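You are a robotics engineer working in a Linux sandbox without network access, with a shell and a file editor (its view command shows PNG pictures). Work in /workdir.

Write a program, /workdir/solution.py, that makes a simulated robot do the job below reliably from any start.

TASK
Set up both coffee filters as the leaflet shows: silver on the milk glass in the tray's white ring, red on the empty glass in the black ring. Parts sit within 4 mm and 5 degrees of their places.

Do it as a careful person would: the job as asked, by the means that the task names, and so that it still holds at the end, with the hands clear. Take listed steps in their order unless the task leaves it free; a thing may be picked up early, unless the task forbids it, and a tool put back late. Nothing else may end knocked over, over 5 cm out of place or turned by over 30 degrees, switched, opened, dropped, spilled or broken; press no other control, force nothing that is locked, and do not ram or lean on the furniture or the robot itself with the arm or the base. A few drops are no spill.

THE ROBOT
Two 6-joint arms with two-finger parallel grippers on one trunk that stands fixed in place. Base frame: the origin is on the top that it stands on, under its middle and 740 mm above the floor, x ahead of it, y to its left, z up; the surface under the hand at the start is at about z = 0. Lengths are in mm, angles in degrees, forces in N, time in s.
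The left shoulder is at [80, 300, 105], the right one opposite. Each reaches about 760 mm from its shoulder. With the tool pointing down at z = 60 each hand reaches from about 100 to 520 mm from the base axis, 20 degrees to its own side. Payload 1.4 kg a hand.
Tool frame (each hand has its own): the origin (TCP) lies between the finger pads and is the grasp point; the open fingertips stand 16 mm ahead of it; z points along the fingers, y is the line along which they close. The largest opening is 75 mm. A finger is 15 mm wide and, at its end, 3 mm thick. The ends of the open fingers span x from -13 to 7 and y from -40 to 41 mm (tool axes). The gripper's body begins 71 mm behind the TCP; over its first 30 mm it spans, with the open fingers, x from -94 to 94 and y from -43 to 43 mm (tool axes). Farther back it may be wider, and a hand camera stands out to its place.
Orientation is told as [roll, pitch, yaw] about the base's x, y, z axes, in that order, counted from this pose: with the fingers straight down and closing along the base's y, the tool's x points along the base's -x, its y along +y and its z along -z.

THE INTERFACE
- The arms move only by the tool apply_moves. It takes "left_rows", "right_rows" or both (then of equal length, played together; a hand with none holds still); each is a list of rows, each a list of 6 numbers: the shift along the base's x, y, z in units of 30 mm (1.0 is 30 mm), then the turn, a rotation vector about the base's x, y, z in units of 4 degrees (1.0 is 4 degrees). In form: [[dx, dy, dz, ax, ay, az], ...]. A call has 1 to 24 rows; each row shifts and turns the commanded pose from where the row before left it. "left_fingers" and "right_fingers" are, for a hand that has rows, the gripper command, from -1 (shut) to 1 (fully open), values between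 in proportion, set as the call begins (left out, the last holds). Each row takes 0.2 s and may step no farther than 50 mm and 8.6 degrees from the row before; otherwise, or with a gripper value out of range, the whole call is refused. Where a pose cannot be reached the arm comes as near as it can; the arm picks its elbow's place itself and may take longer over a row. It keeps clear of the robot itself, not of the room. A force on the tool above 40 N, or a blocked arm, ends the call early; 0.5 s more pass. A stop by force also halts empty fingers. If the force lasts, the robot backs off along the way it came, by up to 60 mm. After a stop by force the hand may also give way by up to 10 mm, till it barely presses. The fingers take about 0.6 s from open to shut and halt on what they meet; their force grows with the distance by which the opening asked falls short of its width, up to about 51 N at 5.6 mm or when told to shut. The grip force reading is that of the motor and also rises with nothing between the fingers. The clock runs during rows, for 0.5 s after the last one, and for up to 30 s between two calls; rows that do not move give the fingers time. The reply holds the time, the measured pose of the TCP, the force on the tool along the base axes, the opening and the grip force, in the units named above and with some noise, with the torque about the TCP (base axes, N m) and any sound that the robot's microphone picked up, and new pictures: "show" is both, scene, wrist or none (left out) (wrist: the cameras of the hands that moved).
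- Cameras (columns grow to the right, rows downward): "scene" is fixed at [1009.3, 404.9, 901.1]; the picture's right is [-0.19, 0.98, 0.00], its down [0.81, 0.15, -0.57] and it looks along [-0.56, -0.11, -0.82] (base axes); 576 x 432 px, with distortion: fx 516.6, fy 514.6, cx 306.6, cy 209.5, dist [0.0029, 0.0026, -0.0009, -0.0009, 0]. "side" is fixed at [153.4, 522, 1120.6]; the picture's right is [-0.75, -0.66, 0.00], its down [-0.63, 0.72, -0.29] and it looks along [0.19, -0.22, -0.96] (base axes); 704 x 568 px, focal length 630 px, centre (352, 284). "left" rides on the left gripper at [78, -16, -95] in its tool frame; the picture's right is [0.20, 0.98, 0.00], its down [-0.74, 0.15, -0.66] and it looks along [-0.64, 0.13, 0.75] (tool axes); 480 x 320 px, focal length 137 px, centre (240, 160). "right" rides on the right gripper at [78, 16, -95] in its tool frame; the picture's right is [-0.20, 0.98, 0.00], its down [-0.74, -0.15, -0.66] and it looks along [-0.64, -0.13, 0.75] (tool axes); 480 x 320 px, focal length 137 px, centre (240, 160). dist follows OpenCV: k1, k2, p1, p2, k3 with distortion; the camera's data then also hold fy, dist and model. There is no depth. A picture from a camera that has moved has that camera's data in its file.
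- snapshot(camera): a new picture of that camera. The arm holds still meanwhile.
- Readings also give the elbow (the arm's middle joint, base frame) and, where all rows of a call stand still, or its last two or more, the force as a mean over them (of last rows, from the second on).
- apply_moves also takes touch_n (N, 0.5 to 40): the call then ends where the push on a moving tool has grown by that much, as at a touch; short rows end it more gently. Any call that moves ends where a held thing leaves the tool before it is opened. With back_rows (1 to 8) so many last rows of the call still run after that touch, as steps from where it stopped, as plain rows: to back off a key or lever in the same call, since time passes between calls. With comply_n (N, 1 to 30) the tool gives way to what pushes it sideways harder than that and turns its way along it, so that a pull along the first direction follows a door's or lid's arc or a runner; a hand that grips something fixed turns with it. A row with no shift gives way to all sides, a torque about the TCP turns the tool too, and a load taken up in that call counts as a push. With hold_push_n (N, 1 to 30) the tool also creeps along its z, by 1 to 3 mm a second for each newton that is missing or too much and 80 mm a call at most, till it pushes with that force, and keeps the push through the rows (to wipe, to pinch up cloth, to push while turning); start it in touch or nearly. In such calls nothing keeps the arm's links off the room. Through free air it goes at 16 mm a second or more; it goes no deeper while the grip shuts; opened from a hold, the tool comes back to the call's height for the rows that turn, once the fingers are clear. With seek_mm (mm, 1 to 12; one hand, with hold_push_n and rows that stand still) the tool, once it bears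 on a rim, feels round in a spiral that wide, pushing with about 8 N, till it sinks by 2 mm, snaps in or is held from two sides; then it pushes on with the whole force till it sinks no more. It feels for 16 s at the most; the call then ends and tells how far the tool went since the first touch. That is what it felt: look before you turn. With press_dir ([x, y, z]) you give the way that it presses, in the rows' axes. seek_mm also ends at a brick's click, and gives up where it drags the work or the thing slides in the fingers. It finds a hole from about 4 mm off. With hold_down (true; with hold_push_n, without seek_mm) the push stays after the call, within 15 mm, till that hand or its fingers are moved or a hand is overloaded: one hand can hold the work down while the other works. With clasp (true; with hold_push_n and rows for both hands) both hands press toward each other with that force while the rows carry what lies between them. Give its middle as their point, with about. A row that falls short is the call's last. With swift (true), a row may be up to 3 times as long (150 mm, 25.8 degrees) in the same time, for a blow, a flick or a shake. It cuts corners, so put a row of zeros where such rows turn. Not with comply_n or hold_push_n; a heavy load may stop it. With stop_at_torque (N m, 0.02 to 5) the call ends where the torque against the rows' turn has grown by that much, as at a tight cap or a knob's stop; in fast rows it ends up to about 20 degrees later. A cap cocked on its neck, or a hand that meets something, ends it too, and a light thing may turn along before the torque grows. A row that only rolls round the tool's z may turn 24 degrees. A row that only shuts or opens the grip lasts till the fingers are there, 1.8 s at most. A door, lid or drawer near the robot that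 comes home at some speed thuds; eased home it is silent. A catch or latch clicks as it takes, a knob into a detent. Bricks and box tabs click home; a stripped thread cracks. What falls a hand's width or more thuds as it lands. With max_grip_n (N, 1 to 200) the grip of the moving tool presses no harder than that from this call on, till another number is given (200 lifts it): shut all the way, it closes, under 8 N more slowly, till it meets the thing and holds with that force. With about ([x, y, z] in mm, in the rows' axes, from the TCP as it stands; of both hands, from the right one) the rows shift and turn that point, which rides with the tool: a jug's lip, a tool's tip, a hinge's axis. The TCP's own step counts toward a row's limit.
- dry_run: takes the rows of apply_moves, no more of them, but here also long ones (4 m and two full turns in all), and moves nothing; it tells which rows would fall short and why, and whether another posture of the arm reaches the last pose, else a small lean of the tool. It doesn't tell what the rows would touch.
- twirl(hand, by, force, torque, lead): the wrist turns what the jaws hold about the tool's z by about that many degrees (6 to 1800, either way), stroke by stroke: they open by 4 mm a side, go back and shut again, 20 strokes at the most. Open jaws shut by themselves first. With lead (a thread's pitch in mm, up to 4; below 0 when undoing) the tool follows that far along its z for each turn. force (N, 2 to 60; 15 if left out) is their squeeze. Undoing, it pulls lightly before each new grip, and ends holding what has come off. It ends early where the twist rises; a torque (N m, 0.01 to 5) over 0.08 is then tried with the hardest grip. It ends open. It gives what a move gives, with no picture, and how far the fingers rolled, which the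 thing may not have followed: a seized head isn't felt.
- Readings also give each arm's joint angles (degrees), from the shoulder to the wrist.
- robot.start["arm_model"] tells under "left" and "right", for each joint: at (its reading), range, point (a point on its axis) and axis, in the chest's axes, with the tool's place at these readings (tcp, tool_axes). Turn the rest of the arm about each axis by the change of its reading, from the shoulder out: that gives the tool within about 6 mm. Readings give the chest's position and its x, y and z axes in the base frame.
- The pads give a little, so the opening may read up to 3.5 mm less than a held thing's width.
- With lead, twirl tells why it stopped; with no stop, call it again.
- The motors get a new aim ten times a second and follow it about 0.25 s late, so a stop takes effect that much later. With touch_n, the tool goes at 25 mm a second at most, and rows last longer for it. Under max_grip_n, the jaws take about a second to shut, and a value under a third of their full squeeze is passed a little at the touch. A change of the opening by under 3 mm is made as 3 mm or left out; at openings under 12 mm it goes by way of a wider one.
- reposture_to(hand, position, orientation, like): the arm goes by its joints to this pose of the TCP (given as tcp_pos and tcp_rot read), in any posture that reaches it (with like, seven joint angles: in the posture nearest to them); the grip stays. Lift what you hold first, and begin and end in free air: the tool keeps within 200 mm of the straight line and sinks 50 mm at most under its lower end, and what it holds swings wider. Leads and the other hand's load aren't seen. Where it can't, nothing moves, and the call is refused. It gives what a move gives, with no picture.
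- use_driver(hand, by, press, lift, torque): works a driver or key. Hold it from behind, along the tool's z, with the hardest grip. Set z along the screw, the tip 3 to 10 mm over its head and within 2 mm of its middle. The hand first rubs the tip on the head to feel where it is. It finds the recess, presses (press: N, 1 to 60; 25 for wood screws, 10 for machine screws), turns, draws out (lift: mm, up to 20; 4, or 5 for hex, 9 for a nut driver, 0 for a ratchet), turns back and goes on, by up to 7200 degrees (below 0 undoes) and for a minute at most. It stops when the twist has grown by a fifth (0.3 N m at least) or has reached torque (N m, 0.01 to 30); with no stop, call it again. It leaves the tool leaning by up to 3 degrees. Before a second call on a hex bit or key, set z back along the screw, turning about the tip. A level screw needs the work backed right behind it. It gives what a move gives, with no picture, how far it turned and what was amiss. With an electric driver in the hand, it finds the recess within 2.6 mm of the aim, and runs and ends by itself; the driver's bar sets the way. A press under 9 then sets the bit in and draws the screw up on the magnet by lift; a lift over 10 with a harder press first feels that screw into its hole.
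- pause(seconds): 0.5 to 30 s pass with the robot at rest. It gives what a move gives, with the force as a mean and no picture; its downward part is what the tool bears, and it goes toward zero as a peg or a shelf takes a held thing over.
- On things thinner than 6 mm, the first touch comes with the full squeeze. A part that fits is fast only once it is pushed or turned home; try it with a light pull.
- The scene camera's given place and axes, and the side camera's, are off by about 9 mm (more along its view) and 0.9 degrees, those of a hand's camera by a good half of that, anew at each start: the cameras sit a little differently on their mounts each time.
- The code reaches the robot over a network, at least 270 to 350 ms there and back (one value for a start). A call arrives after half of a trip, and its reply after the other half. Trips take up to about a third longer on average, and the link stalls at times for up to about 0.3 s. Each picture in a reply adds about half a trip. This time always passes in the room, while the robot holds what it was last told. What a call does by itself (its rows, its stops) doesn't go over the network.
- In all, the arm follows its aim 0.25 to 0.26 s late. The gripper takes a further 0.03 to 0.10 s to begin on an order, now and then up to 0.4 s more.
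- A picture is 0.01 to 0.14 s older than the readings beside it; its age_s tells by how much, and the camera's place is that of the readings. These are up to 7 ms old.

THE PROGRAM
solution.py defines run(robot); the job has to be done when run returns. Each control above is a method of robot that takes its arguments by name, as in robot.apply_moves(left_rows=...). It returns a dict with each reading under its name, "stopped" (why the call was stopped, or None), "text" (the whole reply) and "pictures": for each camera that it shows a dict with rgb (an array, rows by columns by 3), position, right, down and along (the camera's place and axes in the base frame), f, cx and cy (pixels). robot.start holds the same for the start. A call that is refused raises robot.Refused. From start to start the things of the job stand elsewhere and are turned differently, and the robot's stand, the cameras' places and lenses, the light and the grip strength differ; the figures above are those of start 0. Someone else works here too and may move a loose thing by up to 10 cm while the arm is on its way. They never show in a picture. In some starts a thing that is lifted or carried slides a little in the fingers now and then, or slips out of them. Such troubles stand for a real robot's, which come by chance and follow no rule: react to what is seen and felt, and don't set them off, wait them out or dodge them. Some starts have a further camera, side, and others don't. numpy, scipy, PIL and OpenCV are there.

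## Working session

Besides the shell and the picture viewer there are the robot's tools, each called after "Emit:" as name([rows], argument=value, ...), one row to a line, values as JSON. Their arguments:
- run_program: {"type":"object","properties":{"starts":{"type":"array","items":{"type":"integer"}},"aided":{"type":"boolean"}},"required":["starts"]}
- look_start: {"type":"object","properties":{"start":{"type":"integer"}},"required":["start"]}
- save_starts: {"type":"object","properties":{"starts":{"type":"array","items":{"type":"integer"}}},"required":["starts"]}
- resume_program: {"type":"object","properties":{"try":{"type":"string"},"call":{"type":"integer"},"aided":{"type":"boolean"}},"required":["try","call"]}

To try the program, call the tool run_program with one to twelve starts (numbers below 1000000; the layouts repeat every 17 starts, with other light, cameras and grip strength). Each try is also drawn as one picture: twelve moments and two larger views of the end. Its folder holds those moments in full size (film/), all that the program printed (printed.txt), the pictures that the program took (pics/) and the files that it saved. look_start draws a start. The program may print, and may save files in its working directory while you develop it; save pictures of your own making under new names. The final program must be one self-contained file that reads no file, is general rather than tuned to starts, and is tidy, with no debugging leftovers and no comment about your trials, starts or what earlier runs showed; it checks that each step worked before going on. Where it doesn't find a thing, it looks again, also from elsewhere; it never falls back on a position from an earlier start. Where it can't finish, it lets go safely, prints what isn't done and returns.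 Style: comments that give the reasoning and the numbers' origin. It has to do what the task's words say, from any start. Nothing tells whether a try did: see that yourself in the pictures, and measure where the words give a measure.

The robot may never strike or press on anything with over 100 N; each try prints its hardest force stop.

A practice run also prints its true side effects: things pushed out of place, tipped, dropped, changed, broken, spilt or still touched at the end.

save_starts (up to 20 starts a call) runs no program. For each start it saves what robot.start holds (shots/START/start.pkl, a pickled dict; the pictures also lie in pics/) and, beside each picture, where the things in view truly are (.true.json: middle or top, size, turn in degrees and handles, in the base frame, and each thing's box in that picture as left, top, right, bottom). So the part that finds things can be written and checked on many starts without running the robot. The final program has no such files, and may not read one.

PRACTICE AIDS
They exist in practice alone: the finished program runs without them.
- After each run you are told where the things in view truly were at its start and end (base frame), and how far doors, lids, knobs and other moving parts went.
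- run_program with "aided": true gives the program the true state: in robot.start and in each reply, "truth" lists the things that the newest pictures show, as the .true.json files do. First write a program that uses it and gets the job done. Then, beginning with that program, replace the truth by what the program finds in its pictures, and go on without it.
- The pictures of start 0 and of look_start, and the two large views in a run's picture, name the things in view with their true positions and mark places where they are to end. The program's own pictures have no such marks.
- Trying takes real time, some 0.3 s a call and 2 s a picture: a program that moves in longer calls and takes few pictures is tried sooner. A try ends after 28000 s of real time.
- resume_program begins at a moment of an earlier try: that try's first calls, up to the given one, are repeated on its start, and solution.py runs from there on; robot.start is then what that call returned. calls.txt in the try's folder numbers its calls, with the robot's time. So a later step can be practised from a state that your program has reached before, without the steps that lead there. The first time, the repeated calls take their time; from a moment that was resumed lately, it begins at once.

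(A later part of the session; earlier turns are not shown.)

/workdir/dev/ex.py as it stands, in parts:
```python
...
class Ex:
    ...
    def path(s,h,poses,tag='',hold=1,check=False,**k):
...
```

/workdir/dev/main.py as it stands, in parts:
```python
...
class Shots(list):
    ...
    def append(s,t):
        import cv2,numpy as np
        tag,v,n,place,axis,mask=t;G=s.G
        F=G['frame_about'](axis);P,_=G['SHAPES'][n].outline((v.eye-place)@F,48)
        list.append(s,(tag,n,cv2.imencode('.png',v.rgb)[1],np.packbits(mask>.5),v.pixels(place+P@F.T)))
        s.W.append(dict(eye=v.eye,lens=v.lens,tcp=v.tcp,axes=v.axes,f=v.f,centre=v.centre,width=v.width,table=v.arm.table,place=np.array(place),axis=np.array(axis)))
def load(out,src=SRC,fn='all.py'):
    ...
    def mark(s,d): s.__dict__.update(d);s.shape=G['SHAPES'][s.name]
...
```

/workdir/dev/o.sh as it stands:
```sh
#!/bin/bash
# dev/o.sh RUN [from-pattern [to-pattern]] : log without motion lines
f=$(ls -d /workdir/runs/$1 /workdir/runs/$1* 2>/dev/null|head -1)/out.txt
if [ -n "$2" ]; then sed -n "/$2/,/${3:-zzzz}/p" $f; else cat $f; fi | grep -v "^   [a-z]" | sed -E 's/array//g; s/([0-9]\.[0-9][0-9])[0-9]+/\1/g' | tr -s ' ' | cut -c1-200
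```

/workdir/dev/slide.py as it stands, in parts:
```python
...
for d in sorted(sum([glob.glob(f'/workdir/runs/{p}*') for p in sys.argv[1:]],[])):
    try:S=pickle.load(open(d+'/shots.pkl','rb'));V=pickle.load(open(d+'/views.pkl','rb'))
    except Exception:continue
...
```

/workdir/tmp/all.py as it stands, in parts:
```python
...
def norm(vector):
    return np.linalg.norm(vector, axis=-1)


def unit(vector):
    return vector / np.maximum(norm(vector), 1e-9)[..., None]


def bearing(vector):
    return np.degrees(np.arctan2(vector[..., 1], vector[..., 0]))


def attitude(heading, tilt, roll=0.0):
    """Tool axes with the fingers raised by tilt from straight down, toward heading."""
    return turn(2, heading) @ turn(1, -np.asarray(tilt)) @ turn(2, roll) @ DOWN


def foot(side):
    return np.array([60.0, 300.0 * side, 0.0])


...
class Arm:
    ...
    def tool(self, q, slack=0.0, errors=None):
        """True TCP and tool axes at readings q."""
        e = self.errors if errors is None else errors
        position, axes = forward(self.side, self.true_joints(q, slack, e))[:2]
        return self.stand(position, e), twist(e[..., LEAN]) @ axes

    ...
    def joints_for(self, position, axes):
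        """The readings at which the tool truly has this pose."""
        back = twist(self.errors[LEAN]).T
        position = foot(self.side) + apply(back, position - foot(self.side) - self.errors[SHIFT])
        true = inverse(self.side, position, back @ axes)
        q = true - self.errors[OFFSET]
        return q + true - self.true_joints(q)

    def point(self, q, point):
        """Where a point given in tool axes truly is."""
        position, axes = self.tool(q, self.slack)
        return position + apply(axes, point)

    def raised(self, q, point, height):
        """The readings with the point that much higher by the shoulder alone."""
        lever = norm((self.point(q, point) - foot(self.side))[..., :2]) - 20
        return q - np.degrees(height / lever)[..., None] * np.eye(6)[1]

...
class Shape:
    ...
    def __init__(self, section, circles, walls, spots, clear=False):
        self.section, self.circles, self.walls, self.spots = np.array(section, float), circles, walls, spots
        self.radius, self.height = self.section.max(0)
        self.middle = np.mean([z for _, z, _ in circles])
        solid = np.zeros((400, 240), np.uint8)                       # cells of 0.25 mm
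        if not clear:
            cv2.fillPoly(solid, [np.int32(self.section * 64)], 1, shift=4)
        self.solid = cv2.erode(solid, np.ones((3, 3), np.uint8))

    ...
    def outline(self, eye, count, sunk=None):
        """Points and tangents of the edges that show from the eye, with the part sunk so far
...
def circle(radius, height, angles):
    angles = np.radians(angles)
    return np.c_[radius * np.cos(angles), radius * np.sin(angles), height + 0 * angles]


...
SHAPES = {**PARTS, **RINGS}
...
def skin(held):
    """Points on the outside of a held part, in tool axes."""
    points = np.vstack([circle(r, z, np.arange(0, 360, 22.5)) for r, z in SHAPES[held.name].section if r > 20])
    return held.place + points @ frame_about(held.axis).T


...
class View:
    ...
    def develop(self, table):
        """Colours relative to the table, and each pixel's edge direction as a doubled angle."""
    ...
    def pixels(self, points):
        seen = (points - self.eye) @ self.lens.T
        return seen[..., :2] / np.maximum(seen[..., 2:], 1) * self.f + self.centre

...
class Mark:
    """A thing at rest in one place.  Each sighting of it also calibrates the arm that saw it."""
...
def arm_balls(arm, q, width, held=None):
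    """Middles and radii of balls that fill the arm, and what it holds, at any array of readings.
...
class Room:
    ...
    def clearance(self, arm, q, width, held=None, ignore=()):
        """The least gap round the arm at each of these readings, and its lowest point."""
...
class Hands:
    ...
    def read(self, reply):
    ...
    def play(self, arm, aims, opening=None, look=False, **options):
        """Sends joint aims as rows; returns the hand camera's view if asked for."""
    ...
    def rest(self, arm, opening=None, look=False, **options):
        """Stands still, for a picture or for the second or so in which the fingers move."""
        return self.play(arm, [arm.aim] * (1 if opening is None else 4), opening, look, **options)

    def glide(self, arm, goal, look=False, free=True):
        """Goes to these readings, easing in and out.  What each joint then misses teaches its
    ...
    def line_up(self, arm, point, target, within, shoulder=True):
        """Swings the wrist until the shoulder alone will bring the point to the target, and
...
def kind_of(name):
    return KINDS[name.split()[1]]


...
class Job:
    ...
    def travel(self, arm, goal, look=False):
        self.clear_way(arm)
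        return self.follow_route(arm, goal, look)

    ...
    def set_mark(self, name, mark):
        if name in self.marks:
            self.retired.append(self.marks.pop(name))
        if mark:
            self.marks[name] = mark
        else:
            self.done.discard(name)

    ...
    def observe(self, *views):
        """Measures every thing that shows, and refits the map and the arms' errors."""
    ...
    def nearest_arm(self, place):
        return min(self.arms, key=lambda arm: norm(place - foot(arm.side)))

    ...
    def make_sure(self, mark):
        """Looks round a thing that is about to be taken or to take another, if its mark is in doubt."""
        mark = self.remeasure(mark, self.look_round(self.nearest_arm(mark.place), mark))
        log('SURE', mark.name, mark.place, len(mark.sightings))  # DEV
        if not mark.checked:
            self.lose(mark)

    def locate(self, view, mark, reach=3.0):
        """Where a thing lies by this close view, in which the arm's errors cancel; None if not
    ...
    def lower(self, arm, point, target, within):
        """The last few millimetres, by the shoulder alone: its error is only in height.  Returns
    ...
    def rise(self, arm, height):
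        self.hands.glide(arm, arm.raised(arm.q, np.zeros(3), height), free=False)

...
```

View /workdir/tmp/m.png

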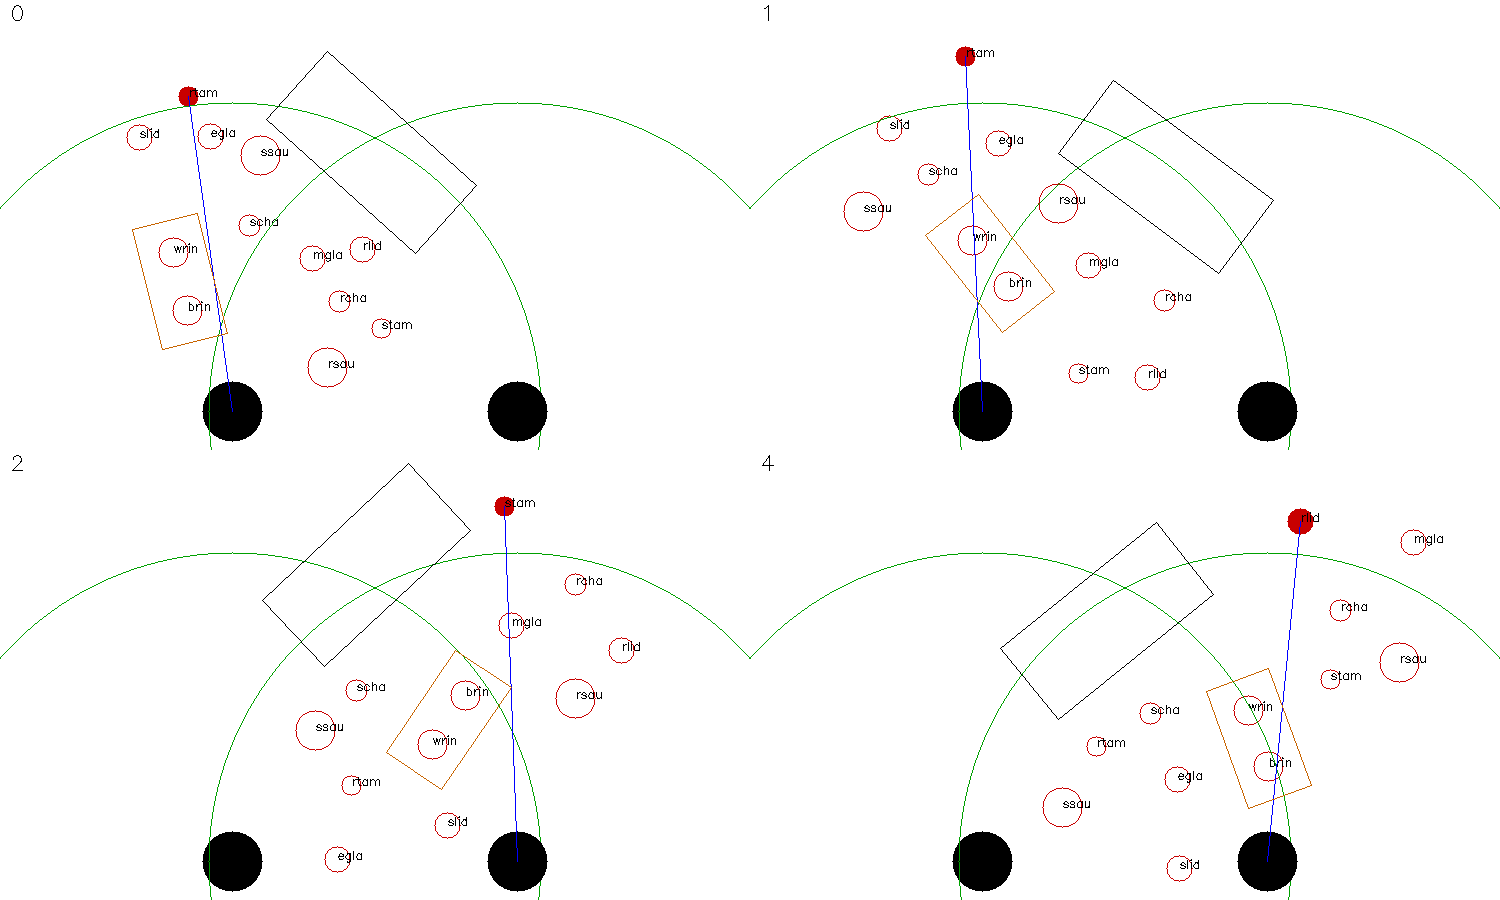

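```bash
cd /workdir && cat > tmp/pull.py <<'E'
def truth(job,name):
    r=job.hands.robot.calls[-1][2]
    t=[t for t in r.get('truth',[]) if t['name'].replace(' filter','')==name]
    return np.array(t[0]['centre'],float) if t else np.full(3,np.nan)
def pull(job,name,tilt,roll,pads,height,narrow,force,dz=0,dr=0,D=70,back=True):
    H=job.hands;mark=job.marks[name];arm=job.nearest_arm(mark.place);part=kind_of(name);pads=np.array(pads,float)
    d=unit((mark.place-foot(arm.side))*[1,1,0]);axes=attitude(bearing(d),tilt,roll*arm.side)
    tcp=mark.place+height*UP-axes@pads;away=55*unit(UP-axes[:,2]);q=arm.joints_for(tcp+np.outer([0,1],away),axes)
    m,r=arm_balls(arm,q[0],narrow)
    print('== t',tilt,'r',roll,'elbow %.0f'%q[0,2],'cam %.1f'%(m[...,2]-r)[20:].min(),'gap %.0f'%job.room.clearance(arm,q[0],narrow,None,[name])[0],'dz',dz,'dr',dr,'F',force)
    job.travel(arm,q[1]);view=job.observe(H.rest(arm,36,True));t0=truth(job,name);mark=job.marks[name];place=job.locate(view,mark,8)
    if place is None:print('not seen');job.make_sure(mark);return
    q0=arm.joints_for(place+height*UP-axes@pads,axes);H.glide(arm,arm.raised(q0,pads,7))
    place=job.locate(job.observe(H.rest(arm,narrow,True)),mark);grip=place+(height+dz)*UP+dr*d
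    job.lower(arm,pads,grip,1.0);H.line_up(arm,pads,grip,1.0,shoulder=False)
    F=np.array([d,np.cross(UP,d),UP]);T=lambda:(F@(truth(job,name)-t0)).round().astype(int).tolist()
    v=H.rest(arm,look=True);SHOTS.append(('low',v,name,place,UP,v.open.copy()))
    o=['err',(F@(arm.point(arm.q,pads)-grip)).round(1),'cam %.1f'%(arm.point(arm.q,np.array([81,-17*arm.side,-98.]))[2]-16),T()]
    try:
        v=H.play(arm,[arm.aim]*8,0,True,max_grip_n=force);o+=['shut',arm.width,T()];SHOTS.append(('shut',v,name,place,UP,v.open.copy()))
        job.rise(arm,8);v=H.rest(arm,look=True);o+=['up',arm.width,T()];SHOTS.append(('up',v,name,place,UP,v.open.copy()))
        p,a=arm.tool(arm.q);qa=arm.q
        v=H.glide(arm,arm.joints_for(p-D*d,a),True,False);o+=['pulled',arm.width,T()];SHOTS.append(('pulled',v,name,place,UP,v.open.copy()))
        if back:H.glide(arm,qa,False,False)
    except Setback as s:o+=['SETBACK',str(s)[:40]]
    H.rest(arm,36,True,max_grip_n=200);o+=['open',T()];job.rise(arm,20);H.glide(arm,arm.raised(q[1],pads,15),True);o+=['end',T()]
    print(*o);job.set_mark(name,Mark(name,mark.place+(truth(job,name)-t0)*[1,1,0],0))
E
cat > tmp/patch.py <<'E'
exec(open('/workdir/tmp/pull.py').read())
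n='red lid'
pull(job,n,62.5,24,(1,0,11),27,26,5)
pull(job,n,62.5,24,(1,0,11),27,26,5,dz=3)
pull(job,n,62.5,24,(1,0,11),27,26,5,dz=-3)
pull(job,n,62.5,24,(1,0,11),27,26,5,dr=-3)
pull(job,n,62.5,24,(1,0,11),27,26,5,dr=3)
pull(job,n,60,16,(1,0,11),27,26,5)
raise Exception('end')
E
echo "032_start1024 surveyed" > tmp/resume; cat solution.py
```

```text
import sys; sys.path.insert(0,'/workdir/dev')
from main import run
```

Emit:
resume_program(try="032_start1024", call=44, aided=true)

```text
start 1024: the program ran to its end; ended at 426 s after 115 calls; force stops 0; side effects: none; picture: runs/036_start1024/film.png
truly, at the start (base frame, mm): coffee tray middle [318.0, -281.0, 10.0], turned -160.0 degrees; milk glass middle [730.0, -606.0, 41.0], turned 129.0 degrees; silver filter saucer middle [174.0, 131.0, 9.0], turned 156.0 degrees; silver filter chamber middle [370.0, -54.0, 26.0], turned 135.0 degrees; silver filter tamper middle [443.0, -431.0, 19.0], turned 131.0 degrees; silver filter lid middle [46.0, -114.0, 16.0], turned 98.0 degrees; empty glass middle [233.0, -110.0, 41.0], turned -60.0 degrees; red filter saucer middle [478.0, -576.0, 9.0], turned -37.0 degrees; red filter chamber middle [586.0, -452.0, 26.0], turned 10.0 degrees; red filter tamper middle [302.0, 59.0, 19.0], turned 100.0 degrees; red filter lid middle [773.0, -368.0, 16.0], turned 16.0 degrees; leaflet middle [564.0, 37.0, 133.0], turned -51.0 degrees
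truly, at the end (base frame, mm): coffee tray middle [318.0, -281.0, 10.0], turned -160.0 degrees; milk glass middle [730.0, -606.0, 41.0], turned 129.0 degrees; silver filter saucer middle [174.0, 131.0, 9.0], turned 156.0 degrees; silver filter chamber middle [370.0, -54.0, 26.0], turned 135.0 degrees; silver filter tamper middle [443.0, -431.0, 19.0], turned 131.0 degrees; silver filter lid middle [46.0, -114.0, 16.0], turned 98.0 degrees; empty glass middle [233.0, -110.0, 41.0], turned -60.0 degrees; red filter saucer middle [478.0, -576.0, 9.0], turned -37.0 degrees; red filter chamber middle [586.0, -452.0, 26.0], turned 10.0 degrees; red filter tamper middle [302.0, 59.0, 19.0], turned 100.0 degrees; red filter lid middle [808.0, -351.0, 16.0], turned 21.0 degrees; leaflet middle [564.0, 37.0, 133.0], turned -51.0 degrees
== t 62.5 r 24 elbow 43 cam 2.6 gap 14 dz 0 dr 0 F 5
err [ 0.2 -0.3 -0.8] cam 0.1 [0, 0, 0] shut 17.1 [0, 1, 0] up 16.8 [2, 1, 10] pulled 16.8 [-69, 3, 6] open [-3, -3, 0] end [-3, -3, 0]
== t 62.5 r 24 elbow 46 cam 2.5 gap 13 dz 3 dr 0 F 5
err [ 1.8  0.3 -0.3] cam 14.6 [0, 0, 0] shut 0.0 [0, 0, 0] up 0.0 [0, 0, 0] pulled 0.0 [0, 0, 0] open [0, 0, 0] end [0, 0, 0]
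== t 62.5 r 24 elbow 46 cam 2.6 gap 14 dz -3 dr 0 F 5
err [ 1.4  0.5 -0.8] cam 9.2 [0, 0, 0] shut 0.0 [15, -2, 0] up 0.0 [15, -2, 0] pulled 0.0 [15, -2, 0] open [15, -2, 0] end [15, -2, 0]
== t 62.5 r 24 elbow 36 cam 2.8 gap 14 dz 0 dr -3 F 5
err [ 1.7 -0.2 -0.6] cam 4.0 [0, 0, 0] shut 14.4 [2, 3, 6] up 14.4 [5, 2, 27] pulled 14.4 [-67, 3, 21] open [-1, 6, 0] end [-1, 6, 0]
== t 62.5 r 24 elbow 34 cam 2.7 gap 14 dz 0 dr 3 F 5
err [ 1.3  0.3 -1.6] cam 1.9 [-1, -1, 0] shut 17.1 [-1, -3, 0] up 16.8 [-1, -3, 10] pulled 16.8 [-72, -1, 6] open [-3, 2, 0] end [-3, 2, 0]
== t 60 r 16 elbow 21 cam 2.9 gap 15 dz 0 dr 0 F 5
err [ 0.  -0.4  1.6] cam 8.3 [0, 0, 0] shut 14.4 [3, -2, 15] up 14.4 [7, -2, 31] pulled 14.4 [-64, -2, 28] open [25, 17, 0] end [25, 17, 0]
end
```

```bash
cd /workdir && cat dev/show.py; dev/o.sh 036_start1024 | head -70; grep -E "glide|pulse" runs/036_start1024/out.txt | cut -c1-150 | sed -n 1,40p
```

```text
"""python3 dev/show.py RUN i j k | a:b   -> tmp/m.png with crops of the logged shots"""
import sys,pickle,glob,cv2,numpy as np
run=sorted(glob.glob(f'/workdir/runs/{sys.argv[1]}*'))[0];S=pickle.load(open(run+'/shots.pkl','rb'))
if len(sys.argv)==2: print(' '.join(f'{i}:{t[0][:2]}-{t[1].split()[0][0]}{t[1].split()[1][:2]}' for i,t in enumerate(S)));sys.exit()
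I=[]
for a in sys.argv[2:]: I+=list(range(*map(int,a.split(':')))) if ':' in a else [int(a)]
ims=[];k=3 if len(I)<=9 else 2
for i in I:
    if i>=len(S):break
    tag,n,rgb,mask,u=S[i]
    if rgb.ndim<3:rgb=cv2.imdecode(rgb,1);mask=np.unpackbits(mask).reshape(320,480)>0
    im=rgb[:,:,::-1].copy();im[~mask]=im[~mask]*.75+np.uint8([50,0,0])
    c=np.clip(np.median(u,0),[75,65],[405,255]).astype(int);o=c-[75,65]
    im=cv2.resize(im[o[1]:o[1]+130,o[0]:o[0]+150],None,fx=k,fy=k,interpolation=cv2.INTER_CUBIC)
    for a in (u-o+.5)*k-.5:cv2.circle(im,(int(a[0]*16),int(a[1]*16)),8,(0,255,255),-1,cv2.LINE_AA,shift=4)
    im=im[::-1,::-1].copy();cv2.putText(im,f'{i} {tag} {n}',(4,14),0,.45,(255,0,255),1,cv2.LINE_AA);ims.append(im)
cols=3 if k==3 else 5;ims+=[0*ims[0]]*(-len(ims)%cols);cv2.imwrite('/workdir/tmp/m.png',np.vstack([np.hstack(ims[i:i+cols]) for i in range(0,len(ims),cols)]))
 locate red lid [ 774.99 -363.17 -0.09] [ 0.64 -0.29 -0.15] 0.91 1.0 -> [ 0.1 -0.08 0.04]
 locate red lid [ 775.6 -363.19 -0.17] [ 2.27 -0.6 -0.27] 0.79 1.0 -> [ 0.53 0.15 -0.08]
 lowered [ 0.12 -0.28 -1.09]
 locate red lid [ 772.27 -366.58 -0.02] [ 0.38 -0.16 -0.17] 0.91 1.0 -> [ 0.01 -0.01 -0.03]
 locate red lid [ 773.07 -366.92 -0.03] [-2.9 -5.14 11.35] 0.58 0.93 -> [-2.32 -5.04 11.3 ]
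 lowered [ 1.8 0.1 -0.46]
 locate red lid [ 770.18 -365.33 0.02] [-0.21 0.12 0.09] 0.87 1.0 -> [-0. 0.04 0.01]
 locate red lid [ 768.85 -365.43 0.17] [-3.13 -2.21 11.29] 0.65 1.0 -> [-2.34 -2.48 11.24]
 lowered [-0.18 -1.07 -2.9 ]
 locate red lid [ 787.22 -368.53 -0.05] [ 1. -0.38 -0.36] 0.9 1.0 -> [ 0.1 -0.03 -0.05]
 locate red lid [ 786.11 -368.5 0.03] [-0.55 -0.07 0.02] 0.84 0.98 -> [-0.21 -0.21 -0.02]
 lowered [ 1.63 -0.29 -0.67]
 locate red lid [ 786.53 -363.28 -0.03] [ 0.7 -0.28 -0.3 ] 0.9 1.0 -> [ 0.03 -0.01 -0.05]
 locate red lid [ 786.97 -363.17 -0.03] [-7.31 -3.29 0.11] 0.56 1.0 -> [-6.22 -3.79 0.06]
 lowered [-0.28 -0.39 -1.66]
 locate red lid [ 783.12 -361.17 -0.06] [ 1.28 -0.43 -0.51] 0.9 1.0 -> [ 0.08 -0.05 -0.06]
 locate red lid [ 782.77 -361.27 0.09] [ 3.15 -9.55 5.24] 0.75 0.86 -> [-0.21 -3.11 5.36]
 lowered [-4.16 0.48 -2.75]
Traceback (most recent call last):
 File "/workdir/dev/main.py", line 53, in run
 try: G['trial'](G['Job'](r),start) if start in G['PLAN'] and robot.start['time_s']==0 else G['run'](r)
 ~~~~~~~~^^^
 File "all.py", line 1847, in run
 job = HOOK(job, 'start') # DEV
 File "/workdir/dev/main.py", line 46, in hook
 if os.path.exists('/workdir/tmp/patch.py'):exec(open('/workdir/tmp/patch.py').read(),dict(G,job=job))
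 ~~~~^^^^^^^^^^^^^^^^^^^^^^^^^^^^^^^^^^^^^^^^^^^^^^^^^^^^^^
 File "<string>", line 9, in <module>
Exception: end
cpu 4.37 MB 142
   glide right 18 miss [-0.06 -0.28  0.07  0.05  0.13  0.04] mm [-1.09 -0.42  1.87]
   glide right 11 miss [ 0.03 -0.02 -0.33  0.34  0.25  0.1 ] mm [-0.1  -0.27  1.59]
   glide right 11 miss [-0.17 -0.6   0.4  -0.44 -0.23 -0.14] mm [-0.08 -1.48  5.31]
   glide right 5 miss [-0.11 -0.38  0.54 -0.41  0.01 -0.08] mm [-0.32 -1.43  1.78]
   glide right 3 miss [ 0.01 -0.09  0.45 -0.16  0.16  0.02] mm [-0.84 -0.28 -1.88]
   pulse [-0.27 -0.16] did [ 0.02  0.03 -0.05 -0.46 -0.14 -0.  ]
   pulse [0.24 0.  ] did [ 0.01  0.05 -0.05  0.35  0.02  0.01]
   glide right 3 miss [-0.08  0.17 -0.1  -0.09 -0.   -0.03] mm [ 0.22 -1.   -0.95]
   glide right 3 miss [ 0.01 -0.25 -0.02  0.03 -0.01  0.  ] mm [0.25 0.08 3.01]
   glide right 7 miss [ 0.05  0.53 -0.42  0.3  -0.22  0.06] mm [ 0.53  1.24 -3.67]
   glide right 7 miss [ 0.03 -0.37  0.47 -0.04  0.13 -0.04] mm [-0.92  0.11  0.8 ]
   glide right 3 miss [ 0.01 -0.03  0.03  0.03  0.01 -0.01] mm [-0.12  0.05 -0.02]
   glide right 5 miss [-0.05 -0.47  1.13 -0.62  0.12 -0.04] mm [-1.78 -0.85 -1.28]
   glide right 3 miss [-0.07 -0.3   0.38 -0.29  0.09 -0.03] mm [-0.42 -1.06  1.5 ]
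   glide right 5 miss [-0.06  0.01  0.26 -0.3  -0.27 -0.05] mm [-0.1  -0.02 -1.08]
   glide right 3 miss [0.04 0.01 0.01 0.1  0.06 0.02] mm [-0.25  0.31 -0.47]
   glide right 3 miss [-0.01  0.56 -0.97  0.13 -0.07  0.  ] mm [ 2.04 -0.07  0.5 ]
   glide right 3 miss [-0.04  0.29 -0.53  0.07 -0.08 -0.01] mm [ 1.09 -0.33  0.5 ]
   glide right 7 miss [-0.08  0.39 -0.53  0.24 -0.24  0.1 ] mm [ 1.24 -0.28 -1.01]
   glide right 7 miss [-0.1  -0.18 -0.16  0.13  0.12 -0.  ] mm [ 0.11 -1.6   2.9 ]
   glide right 3 miss [-0.06 -0.33  0.48 -0.11 -0.   -0.04] mm [-0.93 -0.66  0.6 ]
   glide right 4 miss [-0.18 -0.15  0.12 -0.65 -0.17  0.16] mm [ 1.08 -1.72  3.12]
   glide right 3 miss [-0.09 -0.01  0.01 -0.02  0.03 -0.02] mm [-0.1  -1.17  0.11]
   glide right 5 miss [-0.12 -0.36  0.71 -0.53  0.19  0.06] mm [-0.65 -1.92  0.62]
   glide right 3 miss [-0.03 -0.03  0.03  0.09  0.08  0.02] mm [-0.31 -0.51 -0.14]
   glide right 3 miss [-0.03 -0.12  0.68 -0.21 -0.05 -0.04] mm [-1.55 -0.14 -3.12]
   pulse [-0.61 -0.18] did [ 0.02  0.04  0.45 -0.86 -0.21  0.01]
   pulse [-0.24  0.06] did [ 0.08 -0.03  0.05 -0.54  0.03  0.01]
   pulse [0.26 0.22] did [-0.01 -0.    0.01  0.01  0.15 -0.  ]
   pulse [0.23 0.06] did [ 0.01  0.02  0.01  0.5  -0.    0.01]
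   pulse [-0.26  0.08] did [-0.06 -0.01 -0.05 -0.24  0.21 -0.01]
   glide right 3 miss [-0.03  0.41 -0.04 -0.02  0.03  0.01] mm [-0.3  -0.45 -4.52]
   pulse [-0.54 -0.41] did [-0.02  0.03  0.   -0.2  -0.39 -0.01]
   pulse [-0.41 -0.11] did [-0.02  0.03 -0.09 -0.09 -0.2   0.02]
   pulse [-0.24  0.06] did [ 0.01 -0.02  0.03 -0.28 -0.06 -0.02]
   glide right 3 miss [-0.03  0.62 -0.2  -0.01  0.02 -0.  ] mm [ 0.01 -0.42 -5.8 ]
   glide right 7 miss [-0.12  0.37 -0.26  0.06 -0.41  0.05] mm [ 0.51 -0.15 -2.19]
   glide right 7 miss [-0.09  0.19 -0.6   0.3   0.01 -0.01] mm [ 0.81 -1.3   1.4 ]
   glide right 3 miss [ 0.06  1.04 -0.8   0.11 -0.01  0.  ] mm [ 1.37  0.56 -6.52]
   glide right 5 miss [ 0.04 -0.12  0.49 -0.53 -0.08  0.01] mm [-0.07  0.77 -0.58]
```

```bash
cd /workdir && python3 dev/show.py 036; python3 dev/show.py 036 1 2 3 7 8 13 25 31 32
```

```text
0:lo-rli 1:lo-rli 2:lo-rli 3:sh-rli 4:up-rli 5:pu-rli 6:lo-rli 7:lo-rli 8:lo-rli 9:sh-rli 10:up-rli 11:pu-rli 12:lo-rli 13:lo-rli 14:lo-rli 15:sh-rli 16:up-rli 17:pu-rli 18:lo-rli 19:lo-rli 20:lo-rli 21:sh-rli 22:up-rli 23:pu-rli 24:lo-rli 25:lo-rli 26:lo-rli 27:sh-rli 28:up-rli 29:pu-rli 30:lo-rli 31:lo-rli 32:lo-rli 33:sh-rli 34:up-rli 35:pu-rli
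```

View /workdir/tmp/m.png

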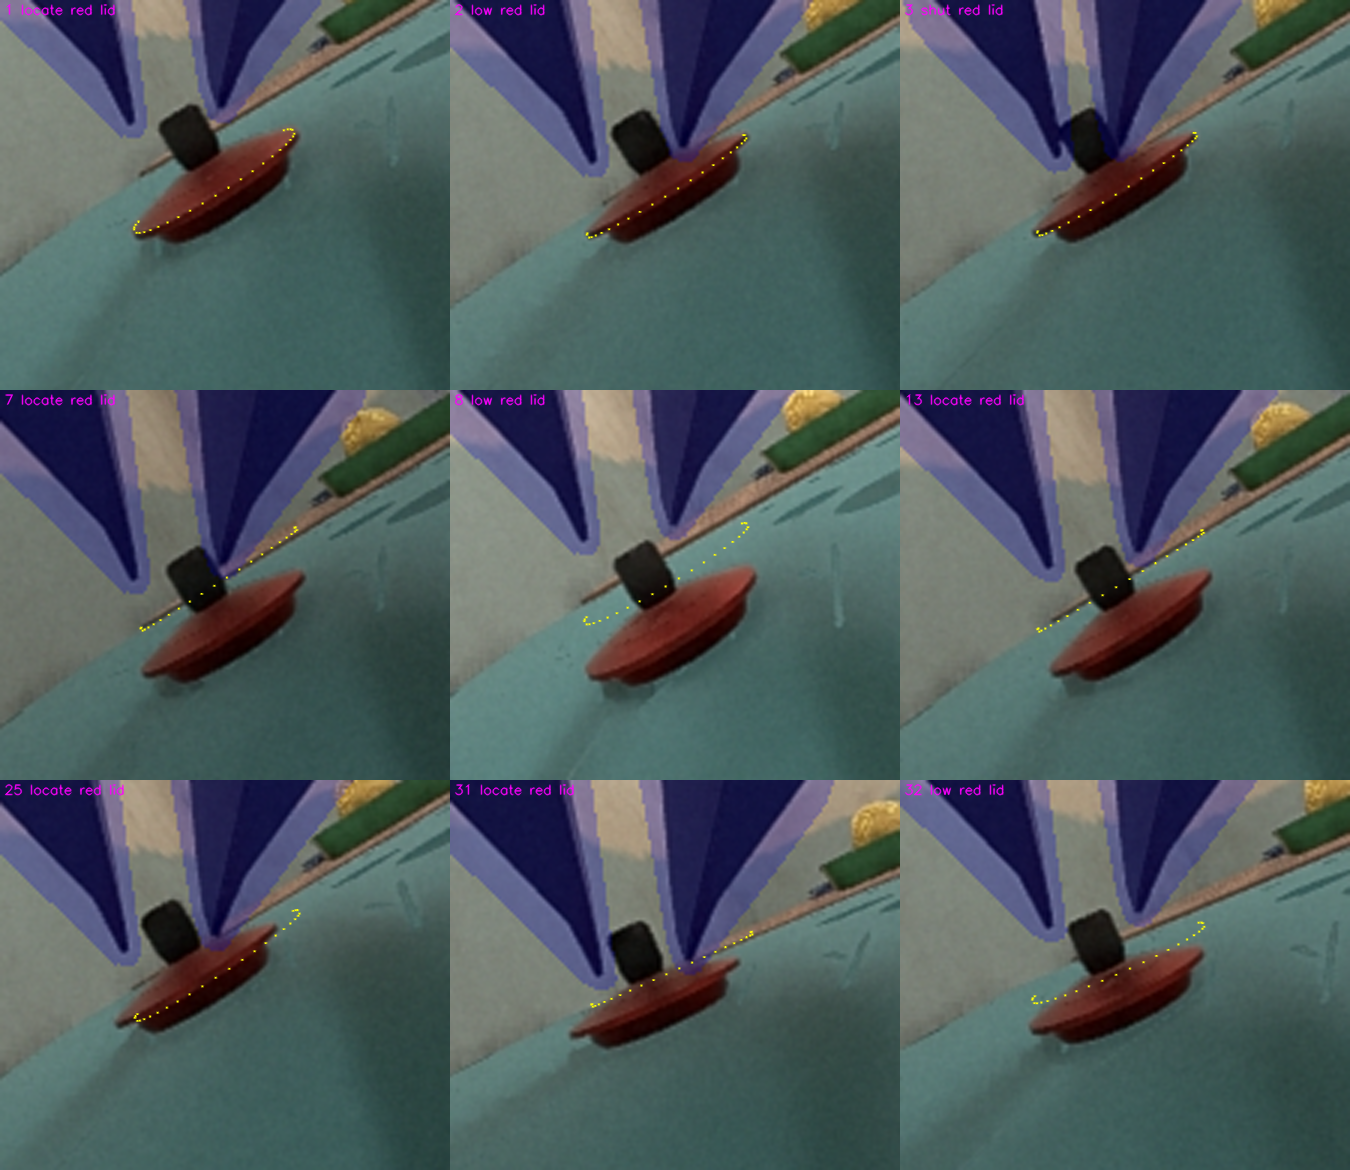

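```bash
cd /workdir && cat > tmp/a.py <<'E'
import sys;sys.path.insert(0,'/workdir/dev')
import main
G=main.load(sys.stdout,fn='/workdir/tmp/all.py');globals().update(G)
for n in('red lid','red tamper'):
  for eye in([130,0,25],[130,0,45],[0,-130,45],[80,0,120]):
    P,_=SHAPES[n].outline(np.array(eye,float),48);print(n,eye,sorted(Counter((round(float(norm(p[:2])),1),round(p[2])) for p in P).items()))
E
python3 tmp/a.py
```

```text
red lid [130, 0, 25] [((28.4, 8), 30)]
red lid [130, 0, 45] [((5.9, 31), 8), ((28.4, 8), 44)]
red lid [0, -130, 45] [((5.9, 31), 8), ((28.4, 8), 44)]
red lid [80, 0, 120] [((5.9, 31), 8), ((28.4, 8), 46)]
red tamper [130, 0, 25] [((2.9, 4), 2), ((2.9, 9), 2), ((2.9, 14), 2), ((2.9, 18), 2), ((2.9, 23), 2), ((5.4, 38), 4), ((22.7, 0), 20), ((22.7, 2), 24)]
red tamper [130, 0, 45] [((2.9, 4), 2), ((2.9, 9), 2), ((2.9, 14), 2), ((2.9, 18), 2), ((2.9, 23), 2), ((5.4, 38), 8), ((22.7, 0), 20), ((22.7, 2), 24)]
red tamper [0, -130, 45] [((2.9, 4), 2), ((2.9, 9), 2), ((2.9, 14), 2), ((2.9, 18), 2), ((2.9, 23), 2), ((5.4, 38), 8), ((22.7, 0), 20), ((22.7, 2), 24)]
red tamper [80, 0, 120] [((5.4, 38), 8), ((22.7, 0), 18), ((22.7, 2), 22)]
```

```bash
cd /workdir && cat > dev/shots.py <<'E'
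"""offline access to the logged shots of dev runs as Views"""
import sys,glob,pickle;sys.path.insert(0,'/workdir/dev')
import main,numpy as np,cv2,types,io
def world(src=None): return main.load(io.StringIO(),src or main.SRC,fn='/workdir/tmp/all.py')
def shots(G,pattern,keep=lambda tag,n:True):
    for run in sorted(glob.glob(f'/workdir/runs/{pattern}')):
        try: S=pickle.load(open(run+'/shots.pkl','rb'));W=pickle.load(open(run+'/views.pkl','rb'))
        except Exception: continue
        for i,((tag,n,png,mask,u),w) in enumerate(zip(S,W)):
            if not keep(tag,n):continue
            v=G['View'].__new__(G['View']);v.rgb=cv2.imdecode(png,1);v.open=np.float32(np.unpackbits(mask).reshape(320,480));v.kept={}
            for k in('eye','lens','tcp','axes','f','centre','width'):setattr(v,k,w[k])
            v.develop(w['table']);yield types.SimpleNamespace(run=run.split('/')[-1],i=i,tag=tag,name=n,view=v,place=w['place'],axis=w['axis'])
def crop(G,v,name,place,axis,label,k=3,sunk=None,h=(50,60)):
    F=G['frame_about'](axis);P,_=G['SHAPES'][name].outline((v.eye-place)@F,48,sunk);u=v.pixels(place+P@F.T)
    c=np.clip(v.pixels(place+G['SHAPES'][name].height/2*axis),[h[1],h[0]],[480-h[1],320-h[0]]).astype(int);o=c-[h[1],h[0]]
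    im=cv2.resize(v.rgb[o[1]:o[1]+2*h[0],o[0]:o[0]+2*h[1],::-1],None,fx=k,fy=k,interpolation=cv2.INTER_CUBIC)
    for a in (u-o+.5)*k-.5:cv2.circle(im,(int(a[0]*16),int(a[1]*16)),10,(0,255,255),-1,cv2.LINE_AA,shift=4)
    im=im[::-1,::-1].copy();cv2.putText(im,label,(4,14),0,.45,(255,0,255),1,cv2.LINE_AA);return im
def sheet(ims,cols=4):
    ims=list(ims)+[0*ims[0]]*(-len(ims)%cols);cv2.imwrite('/workdir/tmp/m.png',np.vstack([np.hstack(ims[i:i+cols]) for i in range(0,len(ims),cols)]))
E
for r in runs/0*; do [ -f $r/views.pkl ] && echo -n "$(basename $r):$(du -k $r/shots.pkl | cut -f1) "; done | tr ' ' '\n' | awk -F: '$2>2000{print $1}' | tr '\n' ' '
```

```text
013_start2 013_start4 015_start2 016_start0 016_start2 016_start3 016_start5 018_start10 018_start11 018_start12 018_start13 019_start14 019_start16 019_start18 019_start21 019_start27 019_start8 023_start1005 023_start7 023_start9 025_start10 025_start2 025_start3 025_start4 025_start8 025_start9 036_start1024 du: cannot access 'runs/013_start1/shots.pkl': No such file or directory
```

```bash
cd /workdir && cat > tmp/a.py <<'E'
import sys;sys.path.insert(0,'/workdir/dev')
from shots import *
new=main.SRC.replace("np.int32(self.section * 64)]","np.int32(self.section * 64) - 8]")
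G0=world();G1=world(new)
for n in('red lid','red tamper','red saucer','red chamber'):
  for eye in([130,0,25],[130,0,45],[80,0,120]):
    for G in(G0,G1):
      P,_=G['SHAPES'][n].outline(np.array(eye,float),48);c=G['Counter'](round(float(np.hypot(*p[:2])),1) for p in P);print(n,eye,dict(c),end=' || ')
    print()
ims=[]
for s in shots(G1,'01[89]*',lambda t,n:t=='inspect' and n.endswith('tamper')):
    if len(ims)<24 and s.i%2==0:ims.append(crop(G1,s.view,s.name,s.place,s.axis,f'{s.run[4:]} {s.i}',4,20,(28,28)))
sheet(ims,6)
E
python3 tmp/a.py
```

```text
red lid [130, 0, 25] {28.4: 30} || red lid [130, 0, 25] {28.4: 32, 5.9: 4, 6.9: 8} || 
red lid [130, 0, 45] {28.4: 44, 5.9: 8} || red lid [130, 0, 45] {28.4: 44, 5.9: 10, 6.9: 8} || 
red lid [80, 0, 120] {28.4: 46, 5.9: 8} || red lid [80, 0, 120] {28.4: 48, 5.9: 8, 6.9: 8} || 
red tamper [130, 0, 25] {22.7: 44, 5.4: 4, 2.9: 10} || red tamper [130, 0, 25] {22.7: 46, 5.4: 6, 2.9: 10, 5.9: 6} || 
red tamper [130, 0, 45] {22.7: 44, 5.4: 8, 2.9: 10} || red tamper [130, 0, 45] {22.7: 46, 5.4: 8, 2.9: 10, 5.9: 6} || 
red tamper [80, 0, 120] {22.7: 40, 5.4: 8} || red tamper [80, 0, 120] {22.7: 42, 5.4: 8, 2.9: 8, 5.9: 6} || 
red saucer [130, 0, 25] {42.0: 32, 29.4: 68, 27.8: 48} || red saucer [130, 0, 25] {42.0: 32, 29.4: 74, 27.8: 48} || 
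red saucer [130, 0, 45] {42.0: 32, 29.4: 68, 27.8: 62} || red saucer [130, 0, 45] {42.0: 32, 29.4: 74, 27.8: 62} || 
red saucer [80, 0, 120] {42.0: 48, 29.4: 64, 27.8: 76} || red saucer [80, 0, 120] {42.0: 48, 29.4: 72, 27.8: 76} || 
red chamber [130, 0, 25] {24.6: 22, 25.9: 20, 23.8: 4, 24.7: 4, 24.8: 8, 24.9: 6, 25.0: 2} || red chamber [130, 0, 25] {24.6: 22, 25.9: 20, 23.8: 10, 24.7: 4, 24.8: 8, 24.9: 6, 25.0: 2} || 
red chamber [130, 0, 45] {24.6: 22, 25.9: 20, 23.8: 4, 24.7: 4, 24.8: 8, 24.9: 6, 25.0: 2} || red chamber [130, 0, 45] {24.6: 22, 25.9: 20, 23.8: 4, 24.7: 4, 24.8: 8, 24.9: 6, 25.0: 2} || 
red chamber [80, 0, 120] {24.6: 20, 25.9: 30, 23.8: 64, 24.7: 4, 24.8: 8, 24.9: 6, 25.0: 2} || red chamber [80, 0, 120] {24.6: 20, 25.9: 30, 23.8: 64, 24.7: 4, 24.8: 8, 24.9: 6, 25.0: 2} || Traceback (most recent call last):
  File "/workdir/tmp/a.py", line 11, in <module>
    for s in shots(G1,'01[89]*',lambda t,n:t=='inspect' and n.endswith('tamper')):
             ~~~~~^^^^^^^^^^^^^^^^^^^^^^^^^^^^^^^^^^^^^^^^^^^^^^^^^^^^^^^^^^^^^^^
  File "/workdir/dev/shots.py", line 12, in shots
    for k in('eye','lens','tcp','axes','f','centre','width'):setattr(v,k,w[k])
                                                                         ~^^^
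TypeError: tuple indices must be integers or slices, not str
```

View /workdir/tmp/m.png

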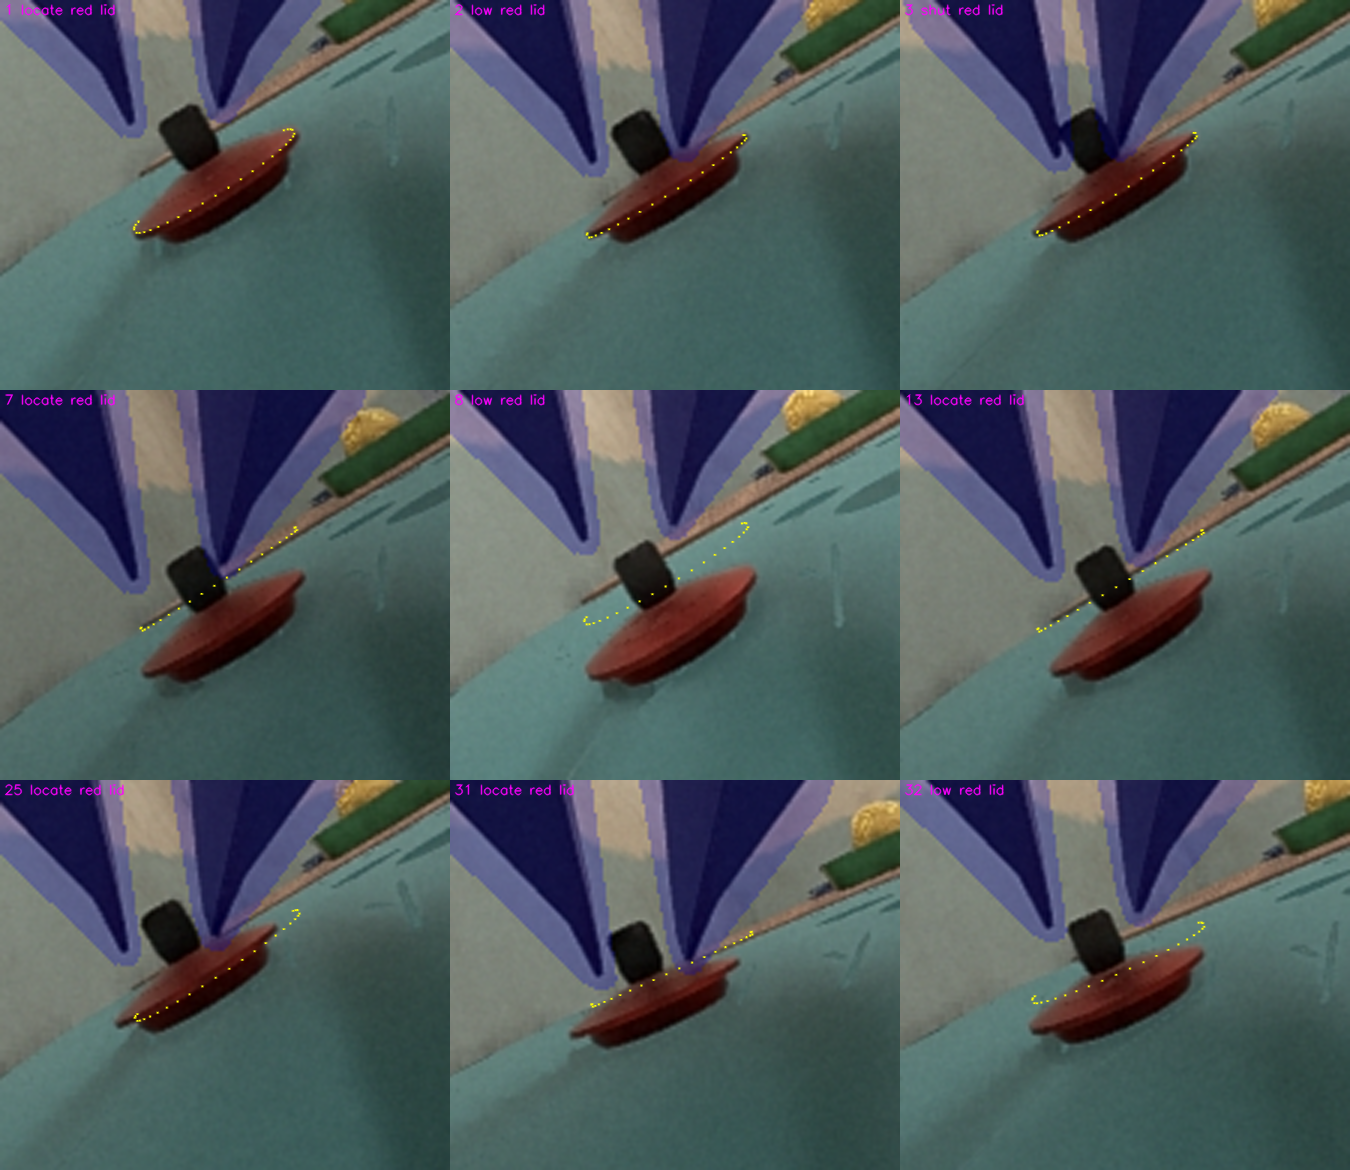

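```bash
cd /workdir && sed -i 's/        except Exception: continue/        except Exception: continue\n        if not isinstance(W,list) or not W or not isinstance(W[0],dict) or len(W)!=len(S):continue/' dev/shots.py && cat > tmp/a.py <<'E'
import sys;sys.path.insert(0,'/workdir/dev')
from shots import *
new=main.SRC.replace("np.int32(self.section * 64)]","np.int32(self.section * 64) - 8]")
G1=world(new)
ims=[];runs=G1['Counter']()
for s in shots(G1,'0[12]*',lambda t,n:t=='inspect' and n.endswith('tamper')):
    runs[s.run]+=1
    if len(ims)<30 and s.i%3==0:ims.append(crop(G1,s.view,s.name,s.place,s.axis,f'{s.run[4:]} {s.i}',4,20,(28,28)))
sheet(ims,6);print(runs)
E
python3 tmp/a.py
```

```text
Counter({'019_start14': 8, '019_start16': 8, '019_start18': 8, '019_start21': 8, '019_start27': 8, '019_start8': 8, '023_start1005': 8, '025_start10': 8, '025_start2': 8, '025_start4': 8, '025_start8': 8})
```

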